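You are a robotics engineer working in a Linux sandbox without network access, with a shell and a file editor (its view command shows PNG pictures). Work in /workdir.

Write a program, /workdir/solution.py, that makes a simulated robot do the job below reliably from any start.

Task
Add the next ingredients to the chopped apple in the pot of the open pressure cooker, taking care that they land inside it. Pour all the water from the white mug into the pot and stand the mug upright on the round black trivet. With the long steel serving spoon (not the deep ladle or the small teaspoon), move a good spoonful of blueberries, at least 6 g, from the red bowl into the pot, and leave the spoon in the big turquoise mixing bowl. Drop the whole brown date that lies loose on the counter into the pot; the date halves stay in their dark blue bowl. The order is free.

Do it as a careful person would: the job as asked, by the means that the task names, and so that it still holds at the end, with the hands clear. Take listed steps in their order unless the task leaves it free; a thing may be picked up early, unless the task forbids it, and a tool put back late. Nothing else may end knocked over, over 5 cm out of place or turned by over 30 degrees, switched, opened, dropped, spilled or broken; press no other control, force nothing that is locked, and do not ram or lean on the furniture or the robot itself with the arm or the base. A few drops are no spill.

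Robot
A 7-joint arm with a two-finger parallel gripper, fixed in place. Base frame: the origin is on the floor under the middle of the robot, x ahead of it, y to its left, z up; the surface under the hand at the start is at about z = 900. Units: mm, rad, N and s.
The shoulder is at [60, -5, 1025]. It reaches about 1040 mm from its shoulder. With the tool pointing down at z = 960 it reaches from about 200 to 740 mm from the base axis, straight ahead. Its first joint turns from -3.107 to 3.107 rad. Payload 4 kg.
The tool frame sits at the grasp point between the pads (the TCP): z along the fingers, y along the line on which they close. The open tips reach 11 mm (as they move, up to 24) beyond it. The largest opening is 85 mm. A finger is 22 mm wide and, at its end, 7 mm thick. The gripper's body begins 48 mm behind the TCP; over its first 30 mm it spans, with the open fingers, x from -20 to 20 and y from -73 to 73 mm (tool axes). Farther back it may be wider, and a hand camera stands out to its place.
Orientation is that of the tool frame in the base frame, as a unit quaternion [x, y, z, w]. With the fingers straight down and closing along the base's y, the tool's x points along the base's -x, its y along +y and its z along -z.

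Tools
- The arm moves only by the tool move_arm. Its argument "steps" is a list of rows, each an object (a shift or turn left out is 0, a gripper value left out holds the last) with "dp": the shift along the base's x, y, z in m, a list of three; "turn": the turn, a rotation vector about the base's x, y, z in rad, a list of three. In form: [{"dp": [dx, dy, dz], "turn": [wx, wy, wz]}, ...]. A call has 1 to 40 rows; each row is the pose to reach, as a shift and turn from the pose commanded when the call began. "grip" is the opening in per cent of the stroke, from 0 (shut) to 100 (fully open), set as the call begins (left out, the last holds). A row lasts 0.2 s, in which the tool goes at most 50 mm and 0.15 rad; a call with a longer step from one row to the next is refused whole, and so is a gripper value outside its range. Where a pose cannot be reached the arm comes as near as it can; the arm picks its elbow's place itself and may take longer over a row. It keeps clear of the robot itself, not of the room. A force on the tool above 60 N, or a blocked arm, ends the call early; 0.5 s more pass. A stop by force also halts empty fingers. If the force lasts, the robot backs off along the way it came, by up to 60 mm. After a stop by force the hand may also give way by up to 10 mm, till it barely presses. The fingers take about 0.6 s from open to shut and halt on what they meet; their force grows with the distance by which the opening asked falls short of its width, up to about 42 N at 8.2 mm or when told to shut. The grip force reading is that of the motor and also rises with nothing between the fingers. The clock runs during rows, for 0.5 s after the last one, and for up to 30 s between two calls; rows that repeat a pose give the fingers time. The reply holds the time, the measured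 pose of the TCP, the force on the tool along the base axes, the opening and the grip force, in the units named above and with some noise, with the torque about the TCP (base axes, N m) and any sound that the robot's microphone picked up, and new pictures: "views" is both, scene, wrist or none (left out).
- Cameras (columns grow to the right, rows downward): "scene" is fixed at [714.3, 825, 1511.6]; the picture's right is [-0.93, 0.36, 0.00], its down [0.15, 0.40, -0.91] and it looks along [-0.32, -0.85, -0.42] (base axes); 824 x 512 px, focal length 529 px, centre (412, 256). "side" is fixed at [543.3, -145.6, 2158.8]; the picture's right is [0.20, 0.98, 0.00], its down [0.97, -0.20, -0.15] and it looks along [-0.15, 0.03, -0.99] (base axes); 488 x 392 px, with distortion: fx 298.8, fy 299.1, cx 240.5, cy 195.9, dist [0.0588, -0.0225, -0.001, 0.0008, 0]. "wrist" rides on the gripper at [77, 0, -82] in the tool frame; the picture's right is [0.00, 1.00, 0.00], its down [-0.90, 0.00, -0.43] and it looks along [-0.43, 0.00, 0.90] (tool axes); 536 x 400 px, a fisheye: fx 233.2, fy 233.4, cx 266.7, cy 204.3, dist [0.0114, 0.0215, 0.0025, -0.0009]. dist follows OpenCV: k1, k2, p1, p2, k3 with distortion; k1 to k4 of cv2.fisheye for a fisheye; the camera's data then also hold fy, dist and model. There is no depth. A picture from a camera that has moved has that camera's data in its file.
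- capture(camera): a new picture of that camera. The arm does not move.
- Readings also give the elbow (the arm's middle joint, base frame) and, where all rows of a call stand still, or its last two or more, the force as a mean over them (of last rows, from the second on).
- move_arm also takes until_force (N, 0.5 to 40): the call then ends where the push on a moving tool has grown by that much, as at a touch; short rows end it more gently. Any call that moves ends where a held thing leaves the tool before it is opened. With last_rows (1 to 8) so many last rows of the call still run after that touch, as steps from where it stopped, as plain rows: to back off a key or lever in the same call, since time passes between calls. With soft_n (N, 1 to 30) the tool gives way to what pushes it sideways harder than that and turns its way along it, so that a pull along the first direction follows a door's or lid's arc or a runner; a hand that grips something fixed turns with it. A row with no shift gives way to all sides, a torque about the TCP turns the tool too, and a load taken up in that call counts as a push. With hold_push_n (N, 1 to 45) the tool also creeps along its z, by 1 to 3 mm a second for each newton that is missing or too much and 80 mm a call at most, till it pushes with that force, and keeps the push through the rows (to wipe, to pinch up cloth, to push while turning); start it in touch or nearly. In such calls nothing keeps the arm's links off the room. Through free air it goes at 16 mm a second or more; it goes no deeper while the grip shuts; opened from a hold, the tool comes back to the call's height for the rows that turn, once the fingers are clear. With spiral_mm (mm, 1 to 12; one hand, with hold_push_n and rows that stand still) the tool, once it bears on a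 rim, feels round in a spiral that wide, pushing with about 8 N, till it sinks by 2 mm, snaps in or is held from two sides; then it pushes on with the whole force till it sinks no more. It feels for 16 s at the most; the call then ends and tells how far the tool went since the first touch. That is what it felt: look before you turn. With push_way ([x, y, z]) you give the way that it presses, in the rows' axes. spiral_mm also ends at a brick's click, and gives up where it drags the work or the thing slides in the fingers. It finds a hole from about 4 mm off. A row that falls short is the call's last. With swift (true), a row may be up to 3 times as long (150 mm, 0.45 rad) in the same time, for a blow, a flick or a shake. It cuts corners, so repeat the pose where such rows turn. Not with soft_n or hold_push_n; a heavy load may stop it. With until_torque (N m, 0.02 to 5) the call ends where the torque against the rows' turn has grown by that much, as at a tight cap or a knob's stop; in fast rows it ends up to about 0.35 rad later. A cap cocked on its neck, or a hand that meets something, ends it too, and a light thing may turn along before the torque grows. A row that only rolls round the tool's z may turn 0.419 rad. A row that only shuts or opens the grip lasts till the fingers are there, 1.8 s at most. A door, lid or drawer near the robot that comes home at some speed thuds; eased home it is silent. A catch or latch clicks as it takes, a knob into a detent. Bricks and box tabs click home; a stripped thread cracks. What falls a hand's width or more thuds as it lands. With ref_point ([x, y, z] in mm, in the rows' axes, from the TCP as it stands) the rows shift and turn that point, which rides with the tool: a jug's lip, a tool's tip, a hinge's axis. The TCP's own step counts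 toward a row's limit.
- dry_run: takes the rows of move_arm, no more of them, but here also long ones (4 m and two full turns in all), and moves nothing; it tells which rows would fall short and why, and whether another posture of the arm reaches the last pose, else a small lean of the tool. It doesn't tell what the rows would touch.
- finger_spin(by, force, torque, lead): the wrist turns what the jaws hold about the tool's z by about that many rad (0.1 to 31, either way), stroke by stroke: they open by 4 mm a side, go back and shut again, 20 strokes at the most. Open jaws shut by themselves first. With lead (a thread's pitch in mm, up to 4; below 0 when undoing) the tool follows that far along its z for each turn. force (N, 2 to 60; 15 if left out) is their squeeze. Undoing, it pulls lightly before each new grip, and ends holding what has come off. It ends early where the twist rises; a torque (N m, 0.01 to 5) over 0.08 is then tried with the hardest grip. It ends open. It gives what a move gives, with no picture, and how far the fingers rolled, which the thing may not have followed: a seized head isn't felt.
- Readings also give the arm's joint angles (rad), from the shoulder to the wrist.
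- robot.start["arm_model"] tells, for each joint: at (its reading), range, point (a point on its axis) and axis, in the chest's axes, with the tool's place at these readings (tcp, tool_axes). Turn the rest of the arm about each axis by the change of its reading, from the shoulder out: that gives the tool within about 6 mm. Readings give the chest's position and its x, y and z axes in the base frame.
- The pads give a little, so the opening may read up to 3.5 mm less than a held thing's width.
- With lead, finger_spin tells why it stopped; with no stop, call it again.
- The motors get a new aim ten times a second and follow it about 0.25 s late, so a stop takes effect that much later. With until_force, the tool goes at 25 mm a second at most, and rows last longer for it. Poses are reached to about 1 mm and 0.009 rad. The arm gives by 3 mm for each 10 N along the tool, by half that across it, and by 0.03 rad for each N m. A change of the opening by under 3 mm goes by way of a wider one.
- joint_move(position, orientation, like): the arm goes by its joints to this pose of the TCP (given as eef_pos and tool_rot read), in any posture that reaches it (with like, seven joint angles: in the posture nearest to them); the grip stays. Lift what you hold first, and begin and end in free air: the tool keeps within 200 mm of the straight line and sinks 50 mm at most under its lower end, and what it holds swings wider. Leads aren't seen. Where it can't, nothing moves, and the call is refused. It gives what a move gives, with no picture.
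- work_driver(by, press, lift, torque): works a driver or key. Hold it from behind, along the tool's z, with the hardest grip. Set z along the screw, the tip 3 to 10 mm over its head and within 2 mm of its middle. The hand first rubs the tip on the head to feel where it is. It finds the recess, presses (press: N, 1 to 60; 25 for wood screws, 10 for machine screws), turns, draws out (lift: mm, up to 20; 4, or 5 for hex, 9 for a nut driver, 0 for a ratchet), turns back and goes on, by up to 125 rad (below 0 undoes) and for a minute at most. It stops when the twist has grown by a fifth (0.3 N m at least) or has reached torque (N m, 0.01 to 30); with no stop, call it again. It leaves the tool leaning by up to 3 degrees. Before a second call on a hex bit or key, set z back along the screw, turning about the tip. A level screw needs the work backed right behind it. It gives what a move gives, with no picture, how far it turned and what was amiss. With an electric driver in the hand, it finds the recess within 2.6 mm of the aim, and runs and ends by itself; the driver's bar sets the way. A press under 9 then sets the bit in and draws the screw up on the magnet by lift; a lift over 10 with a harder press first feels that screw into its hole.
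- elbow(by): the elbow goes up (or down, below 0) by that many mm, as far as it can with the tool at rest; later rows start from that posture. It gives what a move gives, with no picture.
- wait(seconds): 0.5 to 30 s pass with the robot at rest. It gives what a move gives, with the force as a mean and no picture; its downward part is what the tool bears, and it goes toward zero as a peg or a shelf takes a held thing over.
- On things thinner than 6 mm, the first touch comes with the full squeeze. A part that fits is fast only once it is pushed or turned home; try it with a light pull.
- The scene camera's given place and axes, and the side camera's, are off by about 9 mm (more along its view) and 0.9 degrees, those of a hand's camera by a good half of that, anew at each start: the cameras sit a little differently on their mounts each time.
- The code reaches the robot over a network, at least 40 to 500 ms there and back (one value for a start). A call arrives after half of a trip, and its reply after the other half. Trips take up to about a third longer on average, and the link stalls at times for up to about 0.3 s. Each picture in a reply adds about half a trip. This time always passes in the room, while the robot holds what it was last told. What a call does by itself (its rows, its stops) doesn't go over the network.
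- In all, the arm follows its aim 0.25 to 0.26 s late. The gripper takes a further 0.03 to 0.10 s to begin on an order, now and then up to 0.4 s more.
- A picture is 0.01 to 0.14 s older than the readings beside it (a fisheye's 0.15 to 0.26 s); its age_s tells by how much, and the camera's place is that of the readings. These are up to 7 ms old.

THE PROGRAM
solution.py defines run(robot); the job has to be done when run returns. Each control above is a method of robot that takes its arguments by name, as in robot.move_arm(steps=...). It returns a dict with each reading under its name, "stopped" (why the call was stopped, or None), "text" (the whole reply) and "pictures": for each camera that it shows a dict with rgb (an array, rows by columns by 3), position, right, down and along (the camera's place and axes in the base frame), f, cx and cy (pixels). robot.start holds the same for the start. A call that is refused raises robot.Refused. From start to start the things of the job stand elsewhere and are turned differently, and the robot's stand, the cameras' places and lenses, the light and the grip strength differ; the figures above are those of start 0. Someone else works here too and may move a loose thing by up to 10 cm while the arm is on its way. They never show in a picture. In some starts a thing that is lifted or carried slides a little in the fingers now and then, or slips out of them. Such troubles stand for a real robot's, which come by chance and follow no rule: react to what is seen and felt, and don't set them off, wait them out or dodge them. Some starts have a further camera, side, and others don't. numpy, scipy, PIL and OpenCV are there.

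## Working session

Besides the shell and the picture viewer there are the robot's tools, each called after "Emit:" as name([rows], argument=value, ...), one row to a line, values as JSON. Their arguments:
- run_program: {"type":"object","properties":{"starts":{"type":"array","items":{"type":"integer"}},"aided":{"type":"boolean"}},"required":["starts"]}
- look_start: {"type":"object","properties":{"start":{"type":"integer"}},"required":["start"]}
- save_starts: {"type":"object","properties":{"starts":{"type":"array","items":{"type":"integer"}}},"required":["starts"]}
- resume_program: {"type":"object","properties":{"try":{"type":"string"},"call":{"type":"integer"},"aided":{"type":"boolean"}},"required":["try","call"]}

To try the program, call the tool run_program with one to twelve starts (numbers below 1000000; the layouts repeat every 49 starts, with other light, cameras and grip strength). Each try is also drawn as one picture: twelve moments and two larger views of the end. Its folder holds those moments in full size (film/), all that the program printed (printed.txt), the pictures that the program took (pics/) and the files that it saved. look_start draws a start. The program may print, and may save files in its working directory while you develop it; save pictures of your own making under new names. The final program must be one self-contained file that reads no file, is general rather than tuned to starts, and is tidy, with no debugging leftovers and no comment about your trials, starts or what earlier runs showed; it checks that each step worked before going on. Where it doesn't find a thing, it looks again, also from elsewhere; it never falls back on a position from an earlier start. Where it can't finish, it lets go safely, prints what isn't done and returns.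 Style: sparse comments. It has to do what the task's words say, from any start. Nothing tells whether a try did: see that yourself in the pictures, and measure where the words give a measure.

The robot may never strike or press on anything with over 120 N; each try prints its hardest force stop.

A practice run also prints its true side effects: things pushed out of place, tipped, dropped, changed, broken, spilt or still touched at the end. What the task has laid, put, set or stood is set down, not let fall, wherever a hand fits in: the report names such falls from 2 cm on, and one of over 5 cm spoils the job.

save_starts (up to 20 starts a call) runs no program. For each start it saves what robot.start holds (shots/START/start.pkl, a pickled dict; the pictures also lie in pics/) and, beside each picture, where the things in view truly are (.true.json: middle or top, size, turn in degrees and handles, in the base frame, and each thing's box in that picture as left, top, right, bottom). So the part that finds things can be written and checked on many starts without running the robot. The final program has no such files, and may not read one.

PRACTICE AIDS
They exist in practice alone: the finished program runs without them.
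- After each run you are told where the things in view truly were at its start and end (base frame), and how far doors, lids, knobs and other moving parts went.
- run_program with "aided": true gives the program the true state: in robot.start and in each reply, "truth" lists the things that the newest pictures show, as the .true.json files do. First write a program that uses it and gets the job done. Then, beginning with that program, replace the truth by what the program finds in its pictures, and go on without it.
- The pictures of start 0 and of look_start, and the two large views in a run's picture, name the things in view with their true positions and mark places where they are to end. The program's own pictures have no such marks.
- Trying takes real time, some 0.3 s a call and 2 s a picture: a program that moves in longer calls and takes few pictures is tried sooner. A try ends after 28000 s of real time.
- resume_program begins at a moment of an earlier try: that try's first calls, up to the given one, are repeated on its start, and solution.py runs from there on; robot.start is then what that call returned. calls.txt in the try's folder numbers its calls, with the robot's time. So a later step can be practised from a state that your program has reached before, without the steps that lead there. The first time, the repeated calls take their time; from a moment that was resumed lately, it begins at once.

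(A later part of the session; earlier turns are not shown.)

View /workdir/v/a.png

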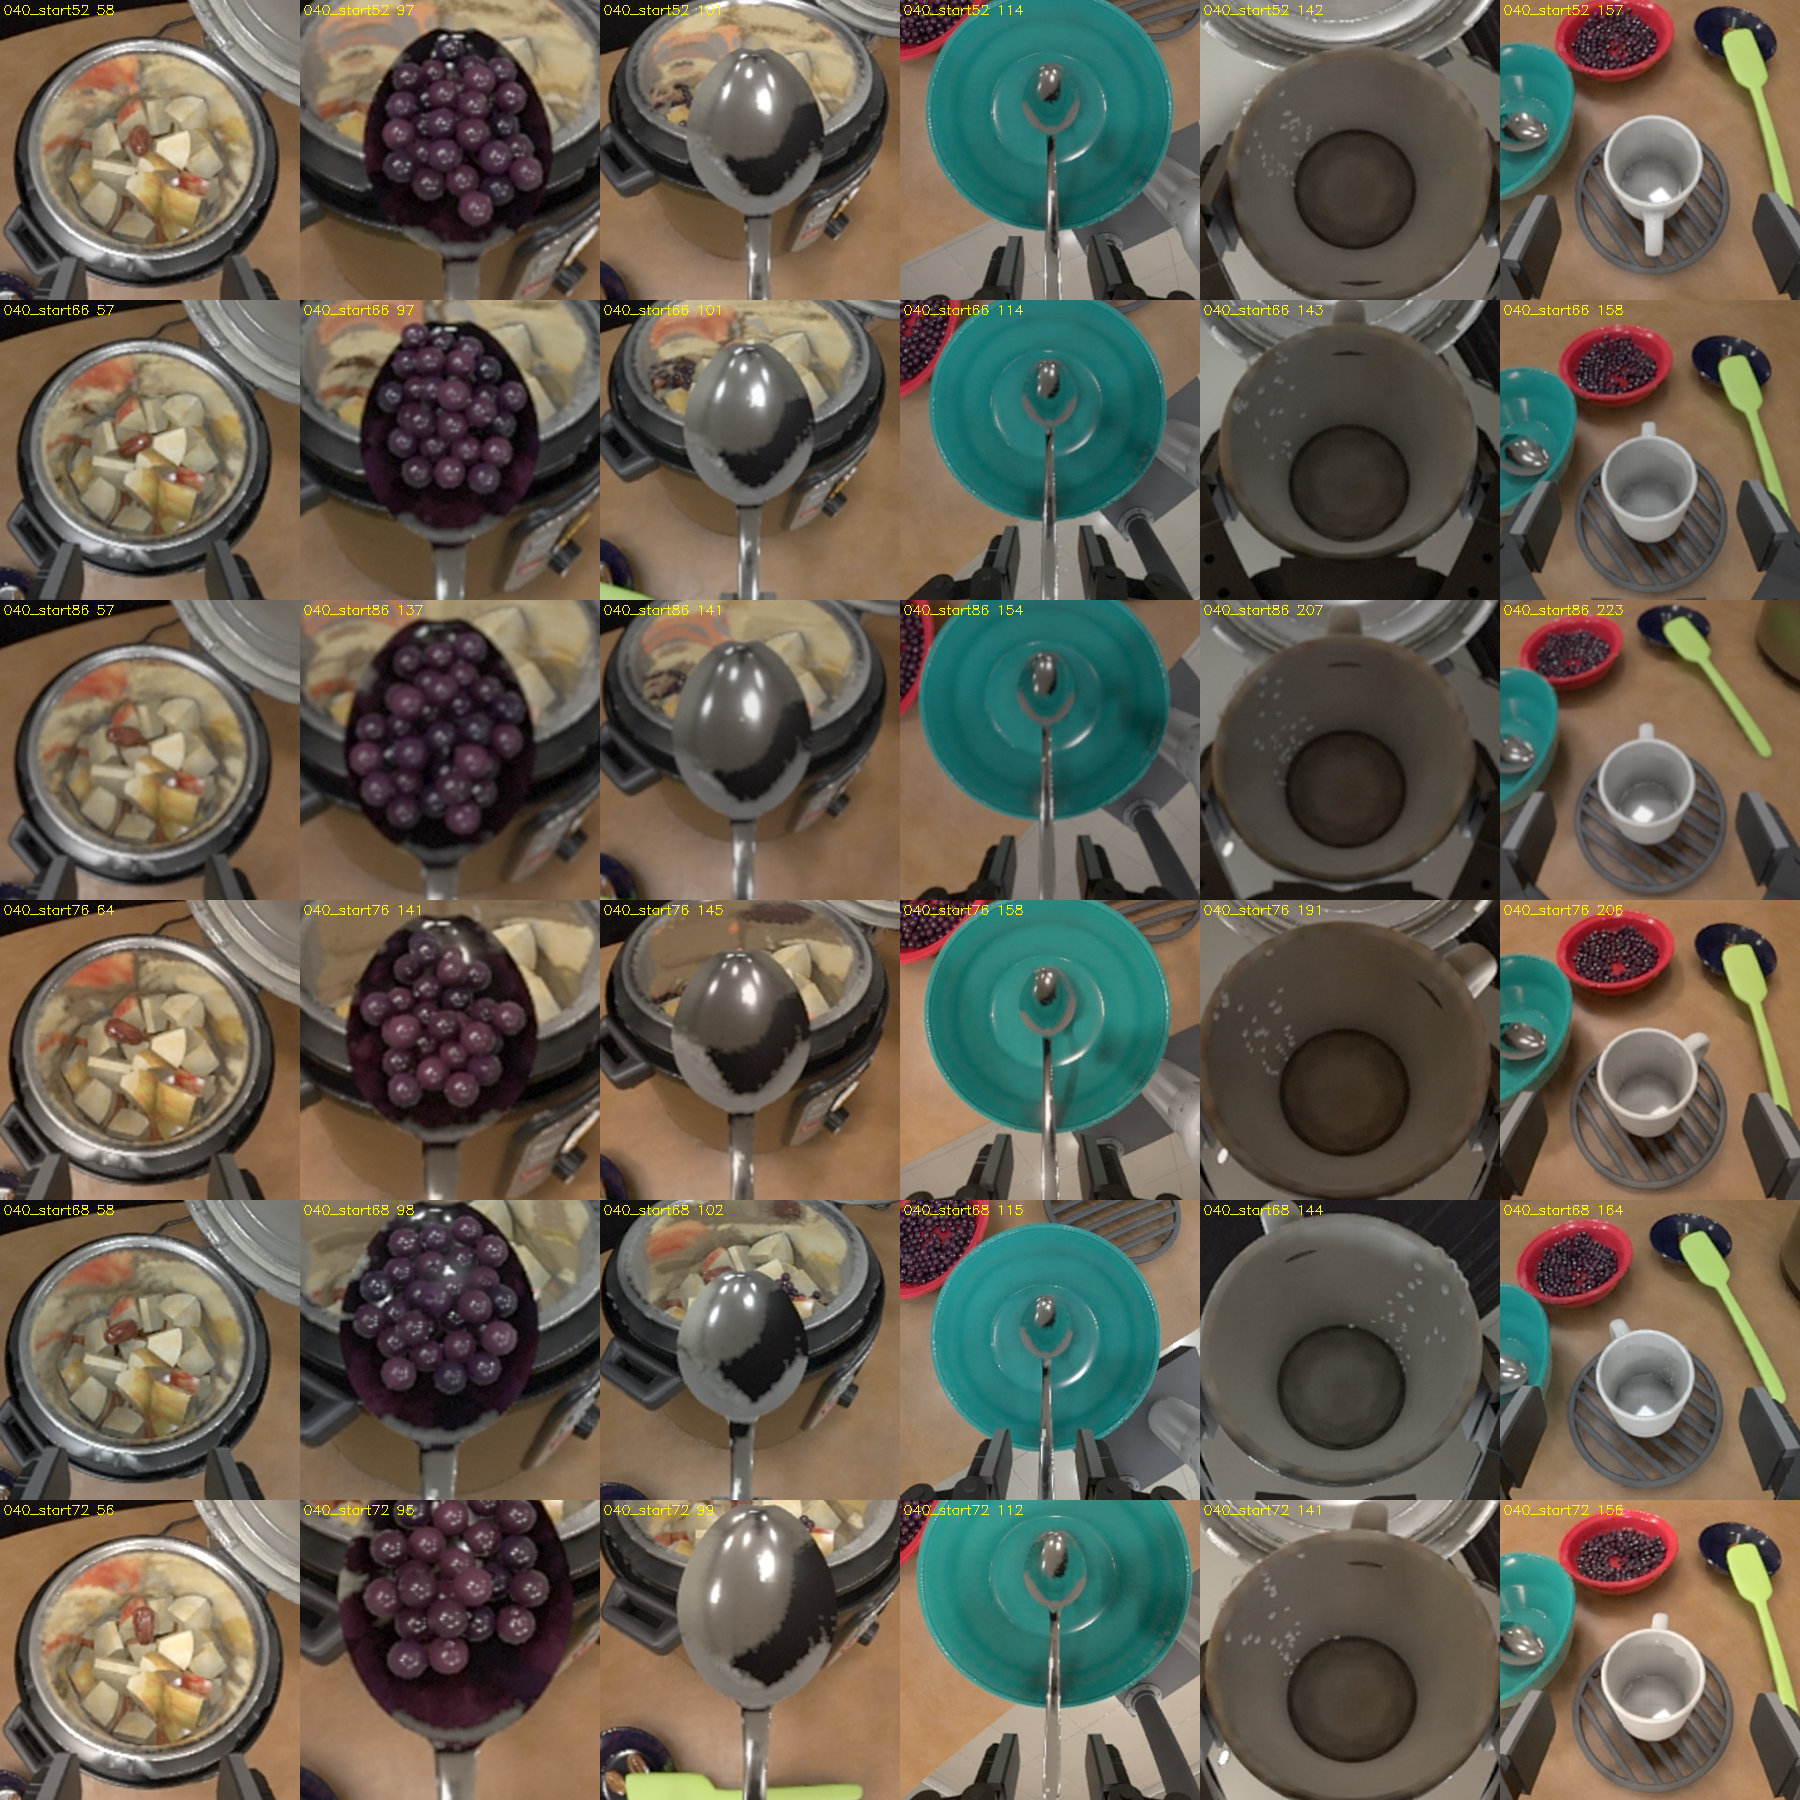

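```bash
cd /workdir && cat dev/final.sh && sh dev/final.sh && wc solution.py && sed -n 1,420p solution.py
```

```text
cd /workdir; cat dev/p0.py dev/p1.py dev/p2.py dev/p3.py dev/p4.py dev/p5.py | grep -v '# DEV$' > solution.py; python3 -c "import ast;ast.parse(open('solution.py').read())"; cp solution.py dev/final.py
 1320  7959 63959 solution.py
from collections import namedtuple
from contextlib import suppress
from functools import lru_cache
from itertools import product

import cv2
import numpy as np
from scipy import ndimage
from scipy.optimize import least_squares, minimize
from scipy.spatial.transform import Rotation

COUNTER = 900.0
UP = np.array([0.0, 0.0, 1.0])
DOWN = np.diag([1.0, -1.0, -1.0])
rad = np.radians


# ---------------------------------------------------------------- geometry

def flat(angle):
    angle = np.asarray(angle, float)
    return np.stack([np.cos(angle), np.sin(angle), 0 * angle], -1)


def wrap(angle):
    return (angle + np.pi) % (2 * np.pi) - np.pi


def at(place, z):
    return np.array([place[0], place[1], z], float)


def gap(a, b):
    return float(np.hypot(a[0] - b[0], a[1] - b[1]))


def bearing(a, b):
    return float(np.arctan2(b[1] - a[1], b[0] - a[0]))


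def turn(vector):
    return Rotation.from_rotvec(vector).as_matrix()


def turn_of(matrix):
    return Rotation.from_matrix(matrix).as_rotvec()


def rx(a):
    return turn([a, 0, 0])


def ry(a):
    return turn([0, a, 0])


def rz(a):
    return turn([0, 0, a])


def compose(a, b):
    return a[0] + a[1] @ b[0], a[1] @ b[1]


def inverse(pose):
    return -pose[1].T @ pose[0], pose[1].T


def shifted(pose, by):
    return pose[0] + by, pose[1]


def apart(a, b):
    return np.linalg.norm(a[0] - b[0]) + 100 * np.linalg.norm(turn_of(a[1] @ b[1].T))


def pinned(point, to, R):
    """The pose with these axes that has a point of its own at a place."""
    return to - R @ point, R


def tool(heading, lean, bank=0.0):
    """Tool axes with the camera ahead and the fingers leaning from straight down toward the heading."""
    return rz(heading) @ rx(bank) @ ry(-lean) @ DOWN


def angles(R):
    heading, bank, pitch = Rotation.from_matrix(R @ DOWN).as_euler('ZXY')
    return heading, -pitch, bank


# ---------------------------------------------------------------- the hand

CAMERA_AT = np.array([77.0, 0.0, -82.0])
CAMERA_AXES = np.array([[0, -0.903, -0.43], [1, 0, 0], [0, -0.43, 0.903]])


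def fingertip(width):
    """How far the fingertips reach beyond the TCP."""
    return np.sqrt(57 ** 2 - (min(width, 85) / 2 - 5) ** 2) - 32.5


def hand_boxes(width):
    """Pads, linkages, palm and what lies behind them, as (x0, x1, y0, y1, z0, z1) in the tool frame."""
    w, tip = width / 2, fingertip(width)
    return [(-11, 11, w, w + 8, tip - 38, tip), (-11, 11, -w - 8, -w, tip - 38, tip),
            (-19, 19, w, w + 31, -100, tip - 37), (-19, 19, -w - 31, -w, -100, tip - 37),
            (-20, 20, -64, 64, -100, -57), (-42, 42, -42, 42, -310, -100),
            (-58, -35, -20, 20, -123, -87), (60, 102, -22, 22, -116, -76), (38, 80, -46, 46, -168, -138)]


def box_points(box, step):
    axes = [np.linspace(a, b, int((b - a) / step) + 2) for a, b in np.reshape(box, (3, 2))]
    points = np.stack(np.meshgrid(*axes, indexing='ij'), -1)
    shell = np.ones(points.shape[:3], bool)
    shell[1:-1, 1:-1, 1:-1] = False
    return points[shell]


@lru_cache
def hand_points(width):
    return np.vstack([box_points(box, 16) for box in hand_boxes(width) + [(-20, 20, -40, 40, -57, -48)]])


# ---------------------------------------------------------------- arm

# Joint angles, their least margin to a limit, how far the wrist is bent down, and the ends of the forearm.
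# With too little bend the wrist is near its singularity, and a move by the joints could roll the forearm over.
Posture = namedtuple('Posture', 'q margin bend elbow wrist')


class Arm:
    def __init__(self, robot):
        self.robot = robot
        model, chest = robot.start['arm_model'], np.array(robot.start['chest position'])
        points = np.array(model['point']) + chest
        self.shoulder = at(points[0], points[1][2])
        self.links = np.linalg.norm(np.diff([points[1], points[3], points[5], model['tcp'] + chest], axis=0), axis=1)
        self.limits = np.array(model['range'], float)
        self.limits[1, 0] = -0.65  # leaning back any farther, the elbow would swing out to the side
        self.note(robot.start)

    def note(self, reply):
        self.reply = reply
        self.p = np.array(reply['eef_pos'], float)
        self.R = Rotation.from_quat(reply['tool_rot']).as_matrix()
        self.width = reply['width']
        return reply

    @property
    def pose(self):
        return self.p, self.R

    def azimuth(self, p):
        return bearing(self.shoulder, p)

    def posture(self, p, R):
        """The arm at a pose with its elbow up, or None if it is out of reach."""
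        upper, fore, hand = self.links
        reach = p - hand * R[:, 2] - self.shoulder
        d = np.linalg.norm(reach)
        if not abs(upper - fore) + 1 < d < upper + fore - 8:
            return None
        q4 = np.arccos((d * d - upper ** 2 - fore ** 2) / (2 * upper * fore))
        q1 = self.azimuth(p) + wrap(np.arctan2(reach[1], reach[0]) - self.azimuth(p))
        q2 = np.arccos(reach[2] / d) - np.arctan2(fore * np.sin(q4), upper + fore * np.cos(q4))
        wrist = (rz(q1) @ ry(q2 + q4)).T @ R @ rz(np.pi)
        q5, q6, q7 = Rotation.from_matrix(wrist).as_euler('ZYZ')
        if abs(q5) > np.pi / 2 and q6 < 0.45:
            q5, q6, q7 = wrap(q5 + np.pi), -q6, wrap(q7 + np.pi)
        q = np.array([q1, q2, 0, q4, -q5, q6, -q7])
        margin = np.minimum(q - self.limits[:, 0], self.limits[:, 1] - q).min()
        elbow = self.shoulder + upper * (np.sin(q2) * flat(q1) + np.cos(q2) * UP)
        return Posture(q, margin, q6 * np.cos(q5), elbow, self.shoulder + reach)

    def jump(self, p, R):
        """Go by the joints, which also puts the elbow back up; failing that by rows, or into any posture."""
        goal = {'position': list(map(float, p)), 'orientation': Rotation.from_matrix(R).as_quat().tolist()}
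        posture = self.posture(p, R)
        if posture.bend > 0.2:
            with suppress(self.robot.Refused):
                return not self.note(self.robot.joint_move(like=posture.q.tolist(), **goal))['stopped']
        way = self.arc(self.pose, (p, R))
        return self.move(way) if self.reaches(way) else not self.note(self.robot.joint_move(**goal))['stopped']

    def tcp_at(self, q):
        upper, fore = rz(q[0]) @ ry(q[1]), rz(q[0]) @ ry(q[1] + q[3])
        return self.shoulder + self.links @ [upper[:, 2], fore[:, 2], (fore @ rz(-q[4]) @ ry(q[5]))[:, 2]]

    def hops(self, poses):
        """Those of the poses that are needed for moves by the joints to stay near the way."""
        q, kept = [self.posture(*pose).q for pose in poses], [0]
        for i in range(2, len(poses)):
            swept = np.array([self.tcp_at(x) for x in np.linspace(q[kept[-1]], q[i], 25)])
            astray = max(np.linalg.norm(swept - p, axis=1).min() for p, _ in poses[kept[-1]:i])
            if astray > 30 or max(abs(q[i] - q[kept[-1]]) / [1.0, 0.5, 1, 0.5, 0.6, 0.5, 1.2]) > 1:
                kept.append(i - 1)
        return [poses[i] for i in kept[1:]] + poses[-1:]

    def raise_elbow(self):
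        posture = self.posture(*self.pose)
        if posture and self.reply['elbow'][2] < posture.elbow[2] - 20:
            self.note(self.robot.elbow(by=300))

    def arc(self, start, end):
        """Poses on a way round the robot's base that does not wind the wrist through its stop."""
        def polar(p, R):
            heading, lean, bank = angles(R)
            a = self.azimuth(p)
            return np.array([a, gap(self.shoulder, p), p[2], wrap(heading - a), lean, bank])
        a, b = polar(*start), polar(*end)
        n = int(max(abs(b - a) / [0.1, 50, 50, 0.25, 0.25, 0.25])) + 1
        return [(at(self.shoulder + r * flat(az), z), tool(az + heading, lean, bank))
                for az, r, z, heading, lean, bank in np.linspace(a, b, n + 1)[1:]]

    def rows(self, poses, origin):
        return [{'dp': ((p - origin[0]) / 1000).tolist(), 'turn': turn_of(R @ origin[1].T).tolist()} for p, R in poses]

    def reaches(self, poses):
        poses = poses[::-(len(poses) // 40 + 1)][::-1]
        return 'fall short' not in self.robot.dry_run(steps=self.rows(poses, self.pose))['text']

    def move(self, poses, speed=220.0, spin=0.68, ramp=0.4, hold=0, **options):
        """Run through the poses at no more than speed (mm/s) and spin (rad/s); true if nothing stopped the arm."""
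        poses = [(self.p, self.R)] + [(np.asarray(p, float), R) for p, R in poses]
        turns = [turn_of(b[1] @ a[1].T) for a, b in zip(poses, poses[1:])]
        spans = [max(np.linalg.norm(b[0] - a[0]) / speed, np.linalg.norm(w) / spin, 1e-4)
                 for a, b, w in zip(poses, poses[1:], turns)]
        clock = np.r_[0, np.cumsum(spans)]
        n = int(np.ceil((clock[-1] + ramp) / 0.2))
        pace = np.minimum(1, np.minimum(np.arange(n) + 0.5, n - 0.5 - np.arange(n)) * 0.2 / max(ramp, 1e-6))
        way = []
        for t in np.cumsum(pace) / pace.sum() * clock[-1]:
            i = min(np.searchsorted(clock, t, 'right') - 1, len(spans) - 1)
            f = (t - clock[i]) / spans[i]
            way.append((poses[i][0] + f * (poses[i + 1][0] - poses[i][0]), turn(f * turns[i]) @ poses[i][1]))
        way += way[-1:] * hold
        origin = poses[0]
        for i in range(0, len(way), 40):
            reply = self.note(self.robot.move_arm(steps=self.rows(way[i:i + 40], origin), **options))
            if reply['stopped'] or 'out of reach' in reply['text']:
                return False
            origin = way[i:i + 40][-1]
        return True

    def wait(self, seconds):
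        return self.note(self.robot.wait(seconds=seconds))

    def weigh(self):
        return -self.wait(2.0)['mean force'][2]

    def grip(self, width):
        self.note(self.robot.move_arm(steps=[{'dp': [0, 0, 0]}], grip=float(np.clip(width / 85 * 100, 0, 100))))
        return self.width


# ---------------------------------------------------------------- pictures

WOOD = np.array([130.0, 85.0, 52.0])


def tone(rgb, name):
    """How much each pixel has a kind of colour, from 0 to 1."""
    def above(value, low, high):
        return np.clip((value - low) / (high - low), 0, 1)
    r, g, b = np.moveaxis(np.log((cv2.GaussianBlur(rgb, (0, 0), 0.7) + 6) / (WOOD + 6)), -1, 0).astype(np.float32)
    light, red, blue = 0.4 * r + 0.6 * g, r - g, b - g
    grey = above(0.8 * blue - red, 0.18, 0.48)
    plain = grey * above(red, -1.1, -0.7) * above(blue, -0.15, 0.1)
    dark = above(-light, 0.45, 0.95)
    black = above(-light, 0.2, 0.9) * above(-red, -0.2, 0.0)
    return {
        'foreign': lambda: np.maximum.reduce([grey, above(red, 0.12, 0.32), dark, above(-red, 0.15, 0.3), above(-blue, 0.25, 0.5)]),
        'white': lambda: plain * above(light, -0.35, 0.25),
        'steel': lambda: np.maximum(plain, above(-light, 0.7, 1.1) * above(-red, -0.15, 0.0)),
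        'iron': lambda: plain * above(-light, -0.25, 0.1),
        'black': lambda: black,
        'light': lambda: 1 - black,
        'red': lambda: above(red, 0.5, 1.0),
        'teal': lambda: above(-red, 0.8, 1.3) * above(blue, -0.2, 0.05),
        'brown': lambda: above(red, -0.08, 0.15) * above(-red, -1.3, -1.0) * above(red - light, 0.15, 0.75),
        'apple': lambda: above(-blue, -0.2, -0.05) * above(light, -0.3, 0.1) * above(-red, 0.05, 0.2),
    }[name]().astype(np.float32)


class View:
    """One picture with its camera. mount is the camera's turn (rad) and shift (mm) on its mount, in its own axes."""

    def __init__(self, picture, mount, width=85.0, held=()):
        self.picture, self.mount = picture, mount
        self.given = np.column_stack([picture['right'], picture['down'], picture['along']])
        self.focal = np.array([picture['f'], picture.get('fy', picture['f'])])
        self.centre = np.array([picture['cx'], picture['cy']])
        self.k = np.r_[1, picture['dist']][::-1]
        self.rgb = picture['rgb'].astype(np.float32)
        self.open = self.unblocked(width, held)
        self.tones = {}
        self.balance()
        self.log = np.log(cv2.GaussianBlur(self.rgb, (0, 0), 0.7) + 15)

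    def pose(self):
        return self.picture['position'] + self.given @ self.mount[3:], self.given @ turn(self.mount[:3])

    def lens(self, c):
        r = np.hypot(c[..., 0], c[..., 1]) + 1e-9
        theta = np.arctan2(r, c[..., 2])
        return c[..., :2] * (theta * np.polyval(self.k, theta ** 2) / r)[..., None] * self.focal + self.centre

    def project(self, points):
        origin, axes = self.pose()
        return self.lens((points - origin) @ axes)

    def on_plane(self, pixels, z):
        xy = (np.asarray(pixels, float) - self.centre) / self.focal
        r = np.hypot(xy[..., 0], xy[..., 1]) + 1e-9
        theta = r
        for _ in range(8):
            theta = r / np.polyval(self.k, theta ** 2)
        origin, axes = self.pose()
        ray = np.concatenate([xy * (np.sin(theta) / r)[..., None], np.cos(theta)[..., None]], -1) @ axes.T
        return origin + ray * ((z - origin[2]) / np.minimum(ray[..., 2], -1e-3))[..., None]

    def unblocked(self, width, held):
        """Pixels that show the room and not the hand, what it holds or the lens's dark edge."""
        mask = np.zeros(self.rgb.shape[:2], np.uint8)
        cv2.circle(mask, tuple(int(c) for c in self.centre), int(1.1 * self.focal[0]), 1, -1)
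        for points in [box_points(box, 12) for box in hand_boxes(width)[:5]] + list(held):
            pixels = self.lens((points - CAMERA_AT) @ CAMERA_AXES)
            cv2.fillConvexPoly(mask, cv2.convexHull(np.clip(pixels, -999, 999).astype(np.int32)), 0)
        return cv2.erode(mask, np.ones((19, 19), np.uint8)).astype(np.float32)

    def balance(self):
        """Scale the colours so that the counter's wood has the same colour in every picture."""
        r, g, b = np.moveaxis(cv2.GaussianBlur(self.rgb, (0, 0), 1.5) + 2, -1, 0)
        wood = (self.open > 0) & (r > 1.15 * g) & (r < 2.1 * g) & (g > 1.12 * b) & (g < 2.4 * b) & (r > 40)
        if wood.sum() > 500:
            self.rgb *= (WOOD / np.median(self.rgb[wood], axis=0)).astype(np.float32)

    def tone(self, name):
        if name not in self.tones:
            self.tones[name] = tone(self.rgb, name)
        return self.tones[name]

    def sample(self, image, points):
        pixels = self.project(points).astype(np.float32)
        return cv2.remap(image, pixels[..., 0], pixels[..., 1], cv2.INTER_LINEAR)


def grid(centre, half, step, z):
    a = np.arange(-round(half / step), round(half / step) + 1) * step
    x, y = np.meshgrid(centre[0] + a, centre[1] + a, indexing='ij')
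    return np.dstack([x, y, np.full_like(x, z)])


def peak_offset(score, i, j):
    def vertex(a, b, c):
        return 0.5 * (a - c) / min(a - 2 * b + c, -1e-9)
    return np.array([vertex(*score[i - 1:i + 2, j]), vertex(*score[i, j - 1:j + 2])])


def calibrate(views, mount):
    """Fit the mount so that the counter's grain lies at the same place in all views; gives how many patches agree."""
    step, half = 1.5, 22
    middle = np.mean([v.picture['position'] for v in views], axis=0)
    points = grid(middle, 640, step, COUNTER)
    for reach in (14, 3):
        maps = []
        for v in views:
            steep = np.hypot(*(points - v.pose()[0]).T[:2]).T < 1.2 * (v.pose()[0][2] - COUNTER)
            good = v.sample(v.open * (v.tone('foreign') < 0.6), points) * steep > 0.99
            good = cv2.erode(good.astype(np.uint8), np.ones((7, 7), np.uint8)).astype(np.float32)
            grey = v.sample(np.log(v.rgb[..., 0] + v.rgb[..., 1] + 10), points) * good
            fine, broad = (cv2.GaussianBlur(grey, (0, 0), s) / (cv2.GaussianBlur(good, (0, 0), s) + 1e-6) for s in (1.3, 6))
            maps.append(((fine - broad) * good, cv2.blur(good, (2 * half + 1,) * 2)))
        pairs = []
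        for a in range(len(views)):
            for b in range(a):
                pixels = []
                edge = half + reach
                for i, j in np.argwhere(np.minimum(maps[a][1], maps[b][1])[edge:-edge:30, edge:-edge:30] > 0.9) * 30 + edge:
                    score = cv2.matchTemplate(maps[b][0][i - edge:i + edge + 1, j - edge:j + edge + 1],
                                              maps[a][0][i - half:i + half + 1, j - half:j + half + 1], cv2.TM_CCOEFF_NORMED)
                    m, n = np.unravel_index(score.argmax(), score.shape)
                    if score[m, n] > 0.45 and 0 < m < 2 * reach and 0 < n < 2 * reach:
                        shift = (np.array([m, n]) - reach + peak_offset(score, m, n)) * step
                        pixels.append([views[a].project(points[i, j]), views[b].project(points[i, j] + at(shift, 0))])
                if pixels:
                    pairs.append((views[a], views[b], np.array(pixels)))

        def misfit(x):
            mount[:] = x
            errors = [(a.on_plane(px[:, 0], COUNTER) - b.on_plane(px[:, 1], COUNTER))[:, :2].ravel() for a, b, px in pairs]
            return np.concatenate(errors + [x / [0.02, 0.02, 0.02, 10, 10, 10]])
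        for scale in (3.0, 0.6):
            fit = least_squares(misfit, mount.copy(), loss='cauchy', f_scale=scale, x_scale=[0.003] * 3 + [1] * 3)
            mount[:] = fit.x
    return int((np.abs(fit.fun) < 1).sum()) // 2


# ---------------------------------------------------------------- the things: sizes in mm, heights above the counter

MUG_RADIUS, MUG_HEIGHT, TRIVET_HEIGHT, POT_HEIGHT, APPLE_HEIGHT, SPOON_TIP = 39.0, 95.0, 18.0, 225.0, 155.0, 134.0


def spoon_half_width(s):
    handle = np.interp(s, [-134, -129, -100, -37, 35, 48, 56], [3, 8.5, 9, 6.5, 4, 5, 10], 0, 0)
    bowl = 28.1 * np.sqrt(np.clip(1 - ((s - 89) / np.where(s < 89, 37.5, 45)) ** 2, 0, 1))
    return np.maximum(handle, bowl)


def spoon_height(s):
    return np.interp(s, [-134, -100, -70, 0, 35, 55], [1, 2, 5, 16.5, 21, 19.5])


def outline(x, y, z):
    """Points of a closed, counter-clockwise outline and their outward normals."""
    points = np.column_stack(np.broadcast_arrays(x, y, z)).astype(float)
    along = np.roll(points, -1, 0) - np.roll(points, 1, 0)
    normals = np.cross(along, UP)
    return points, normals / np.linalg.norm(normals, axis=1, keepdims=True)
```

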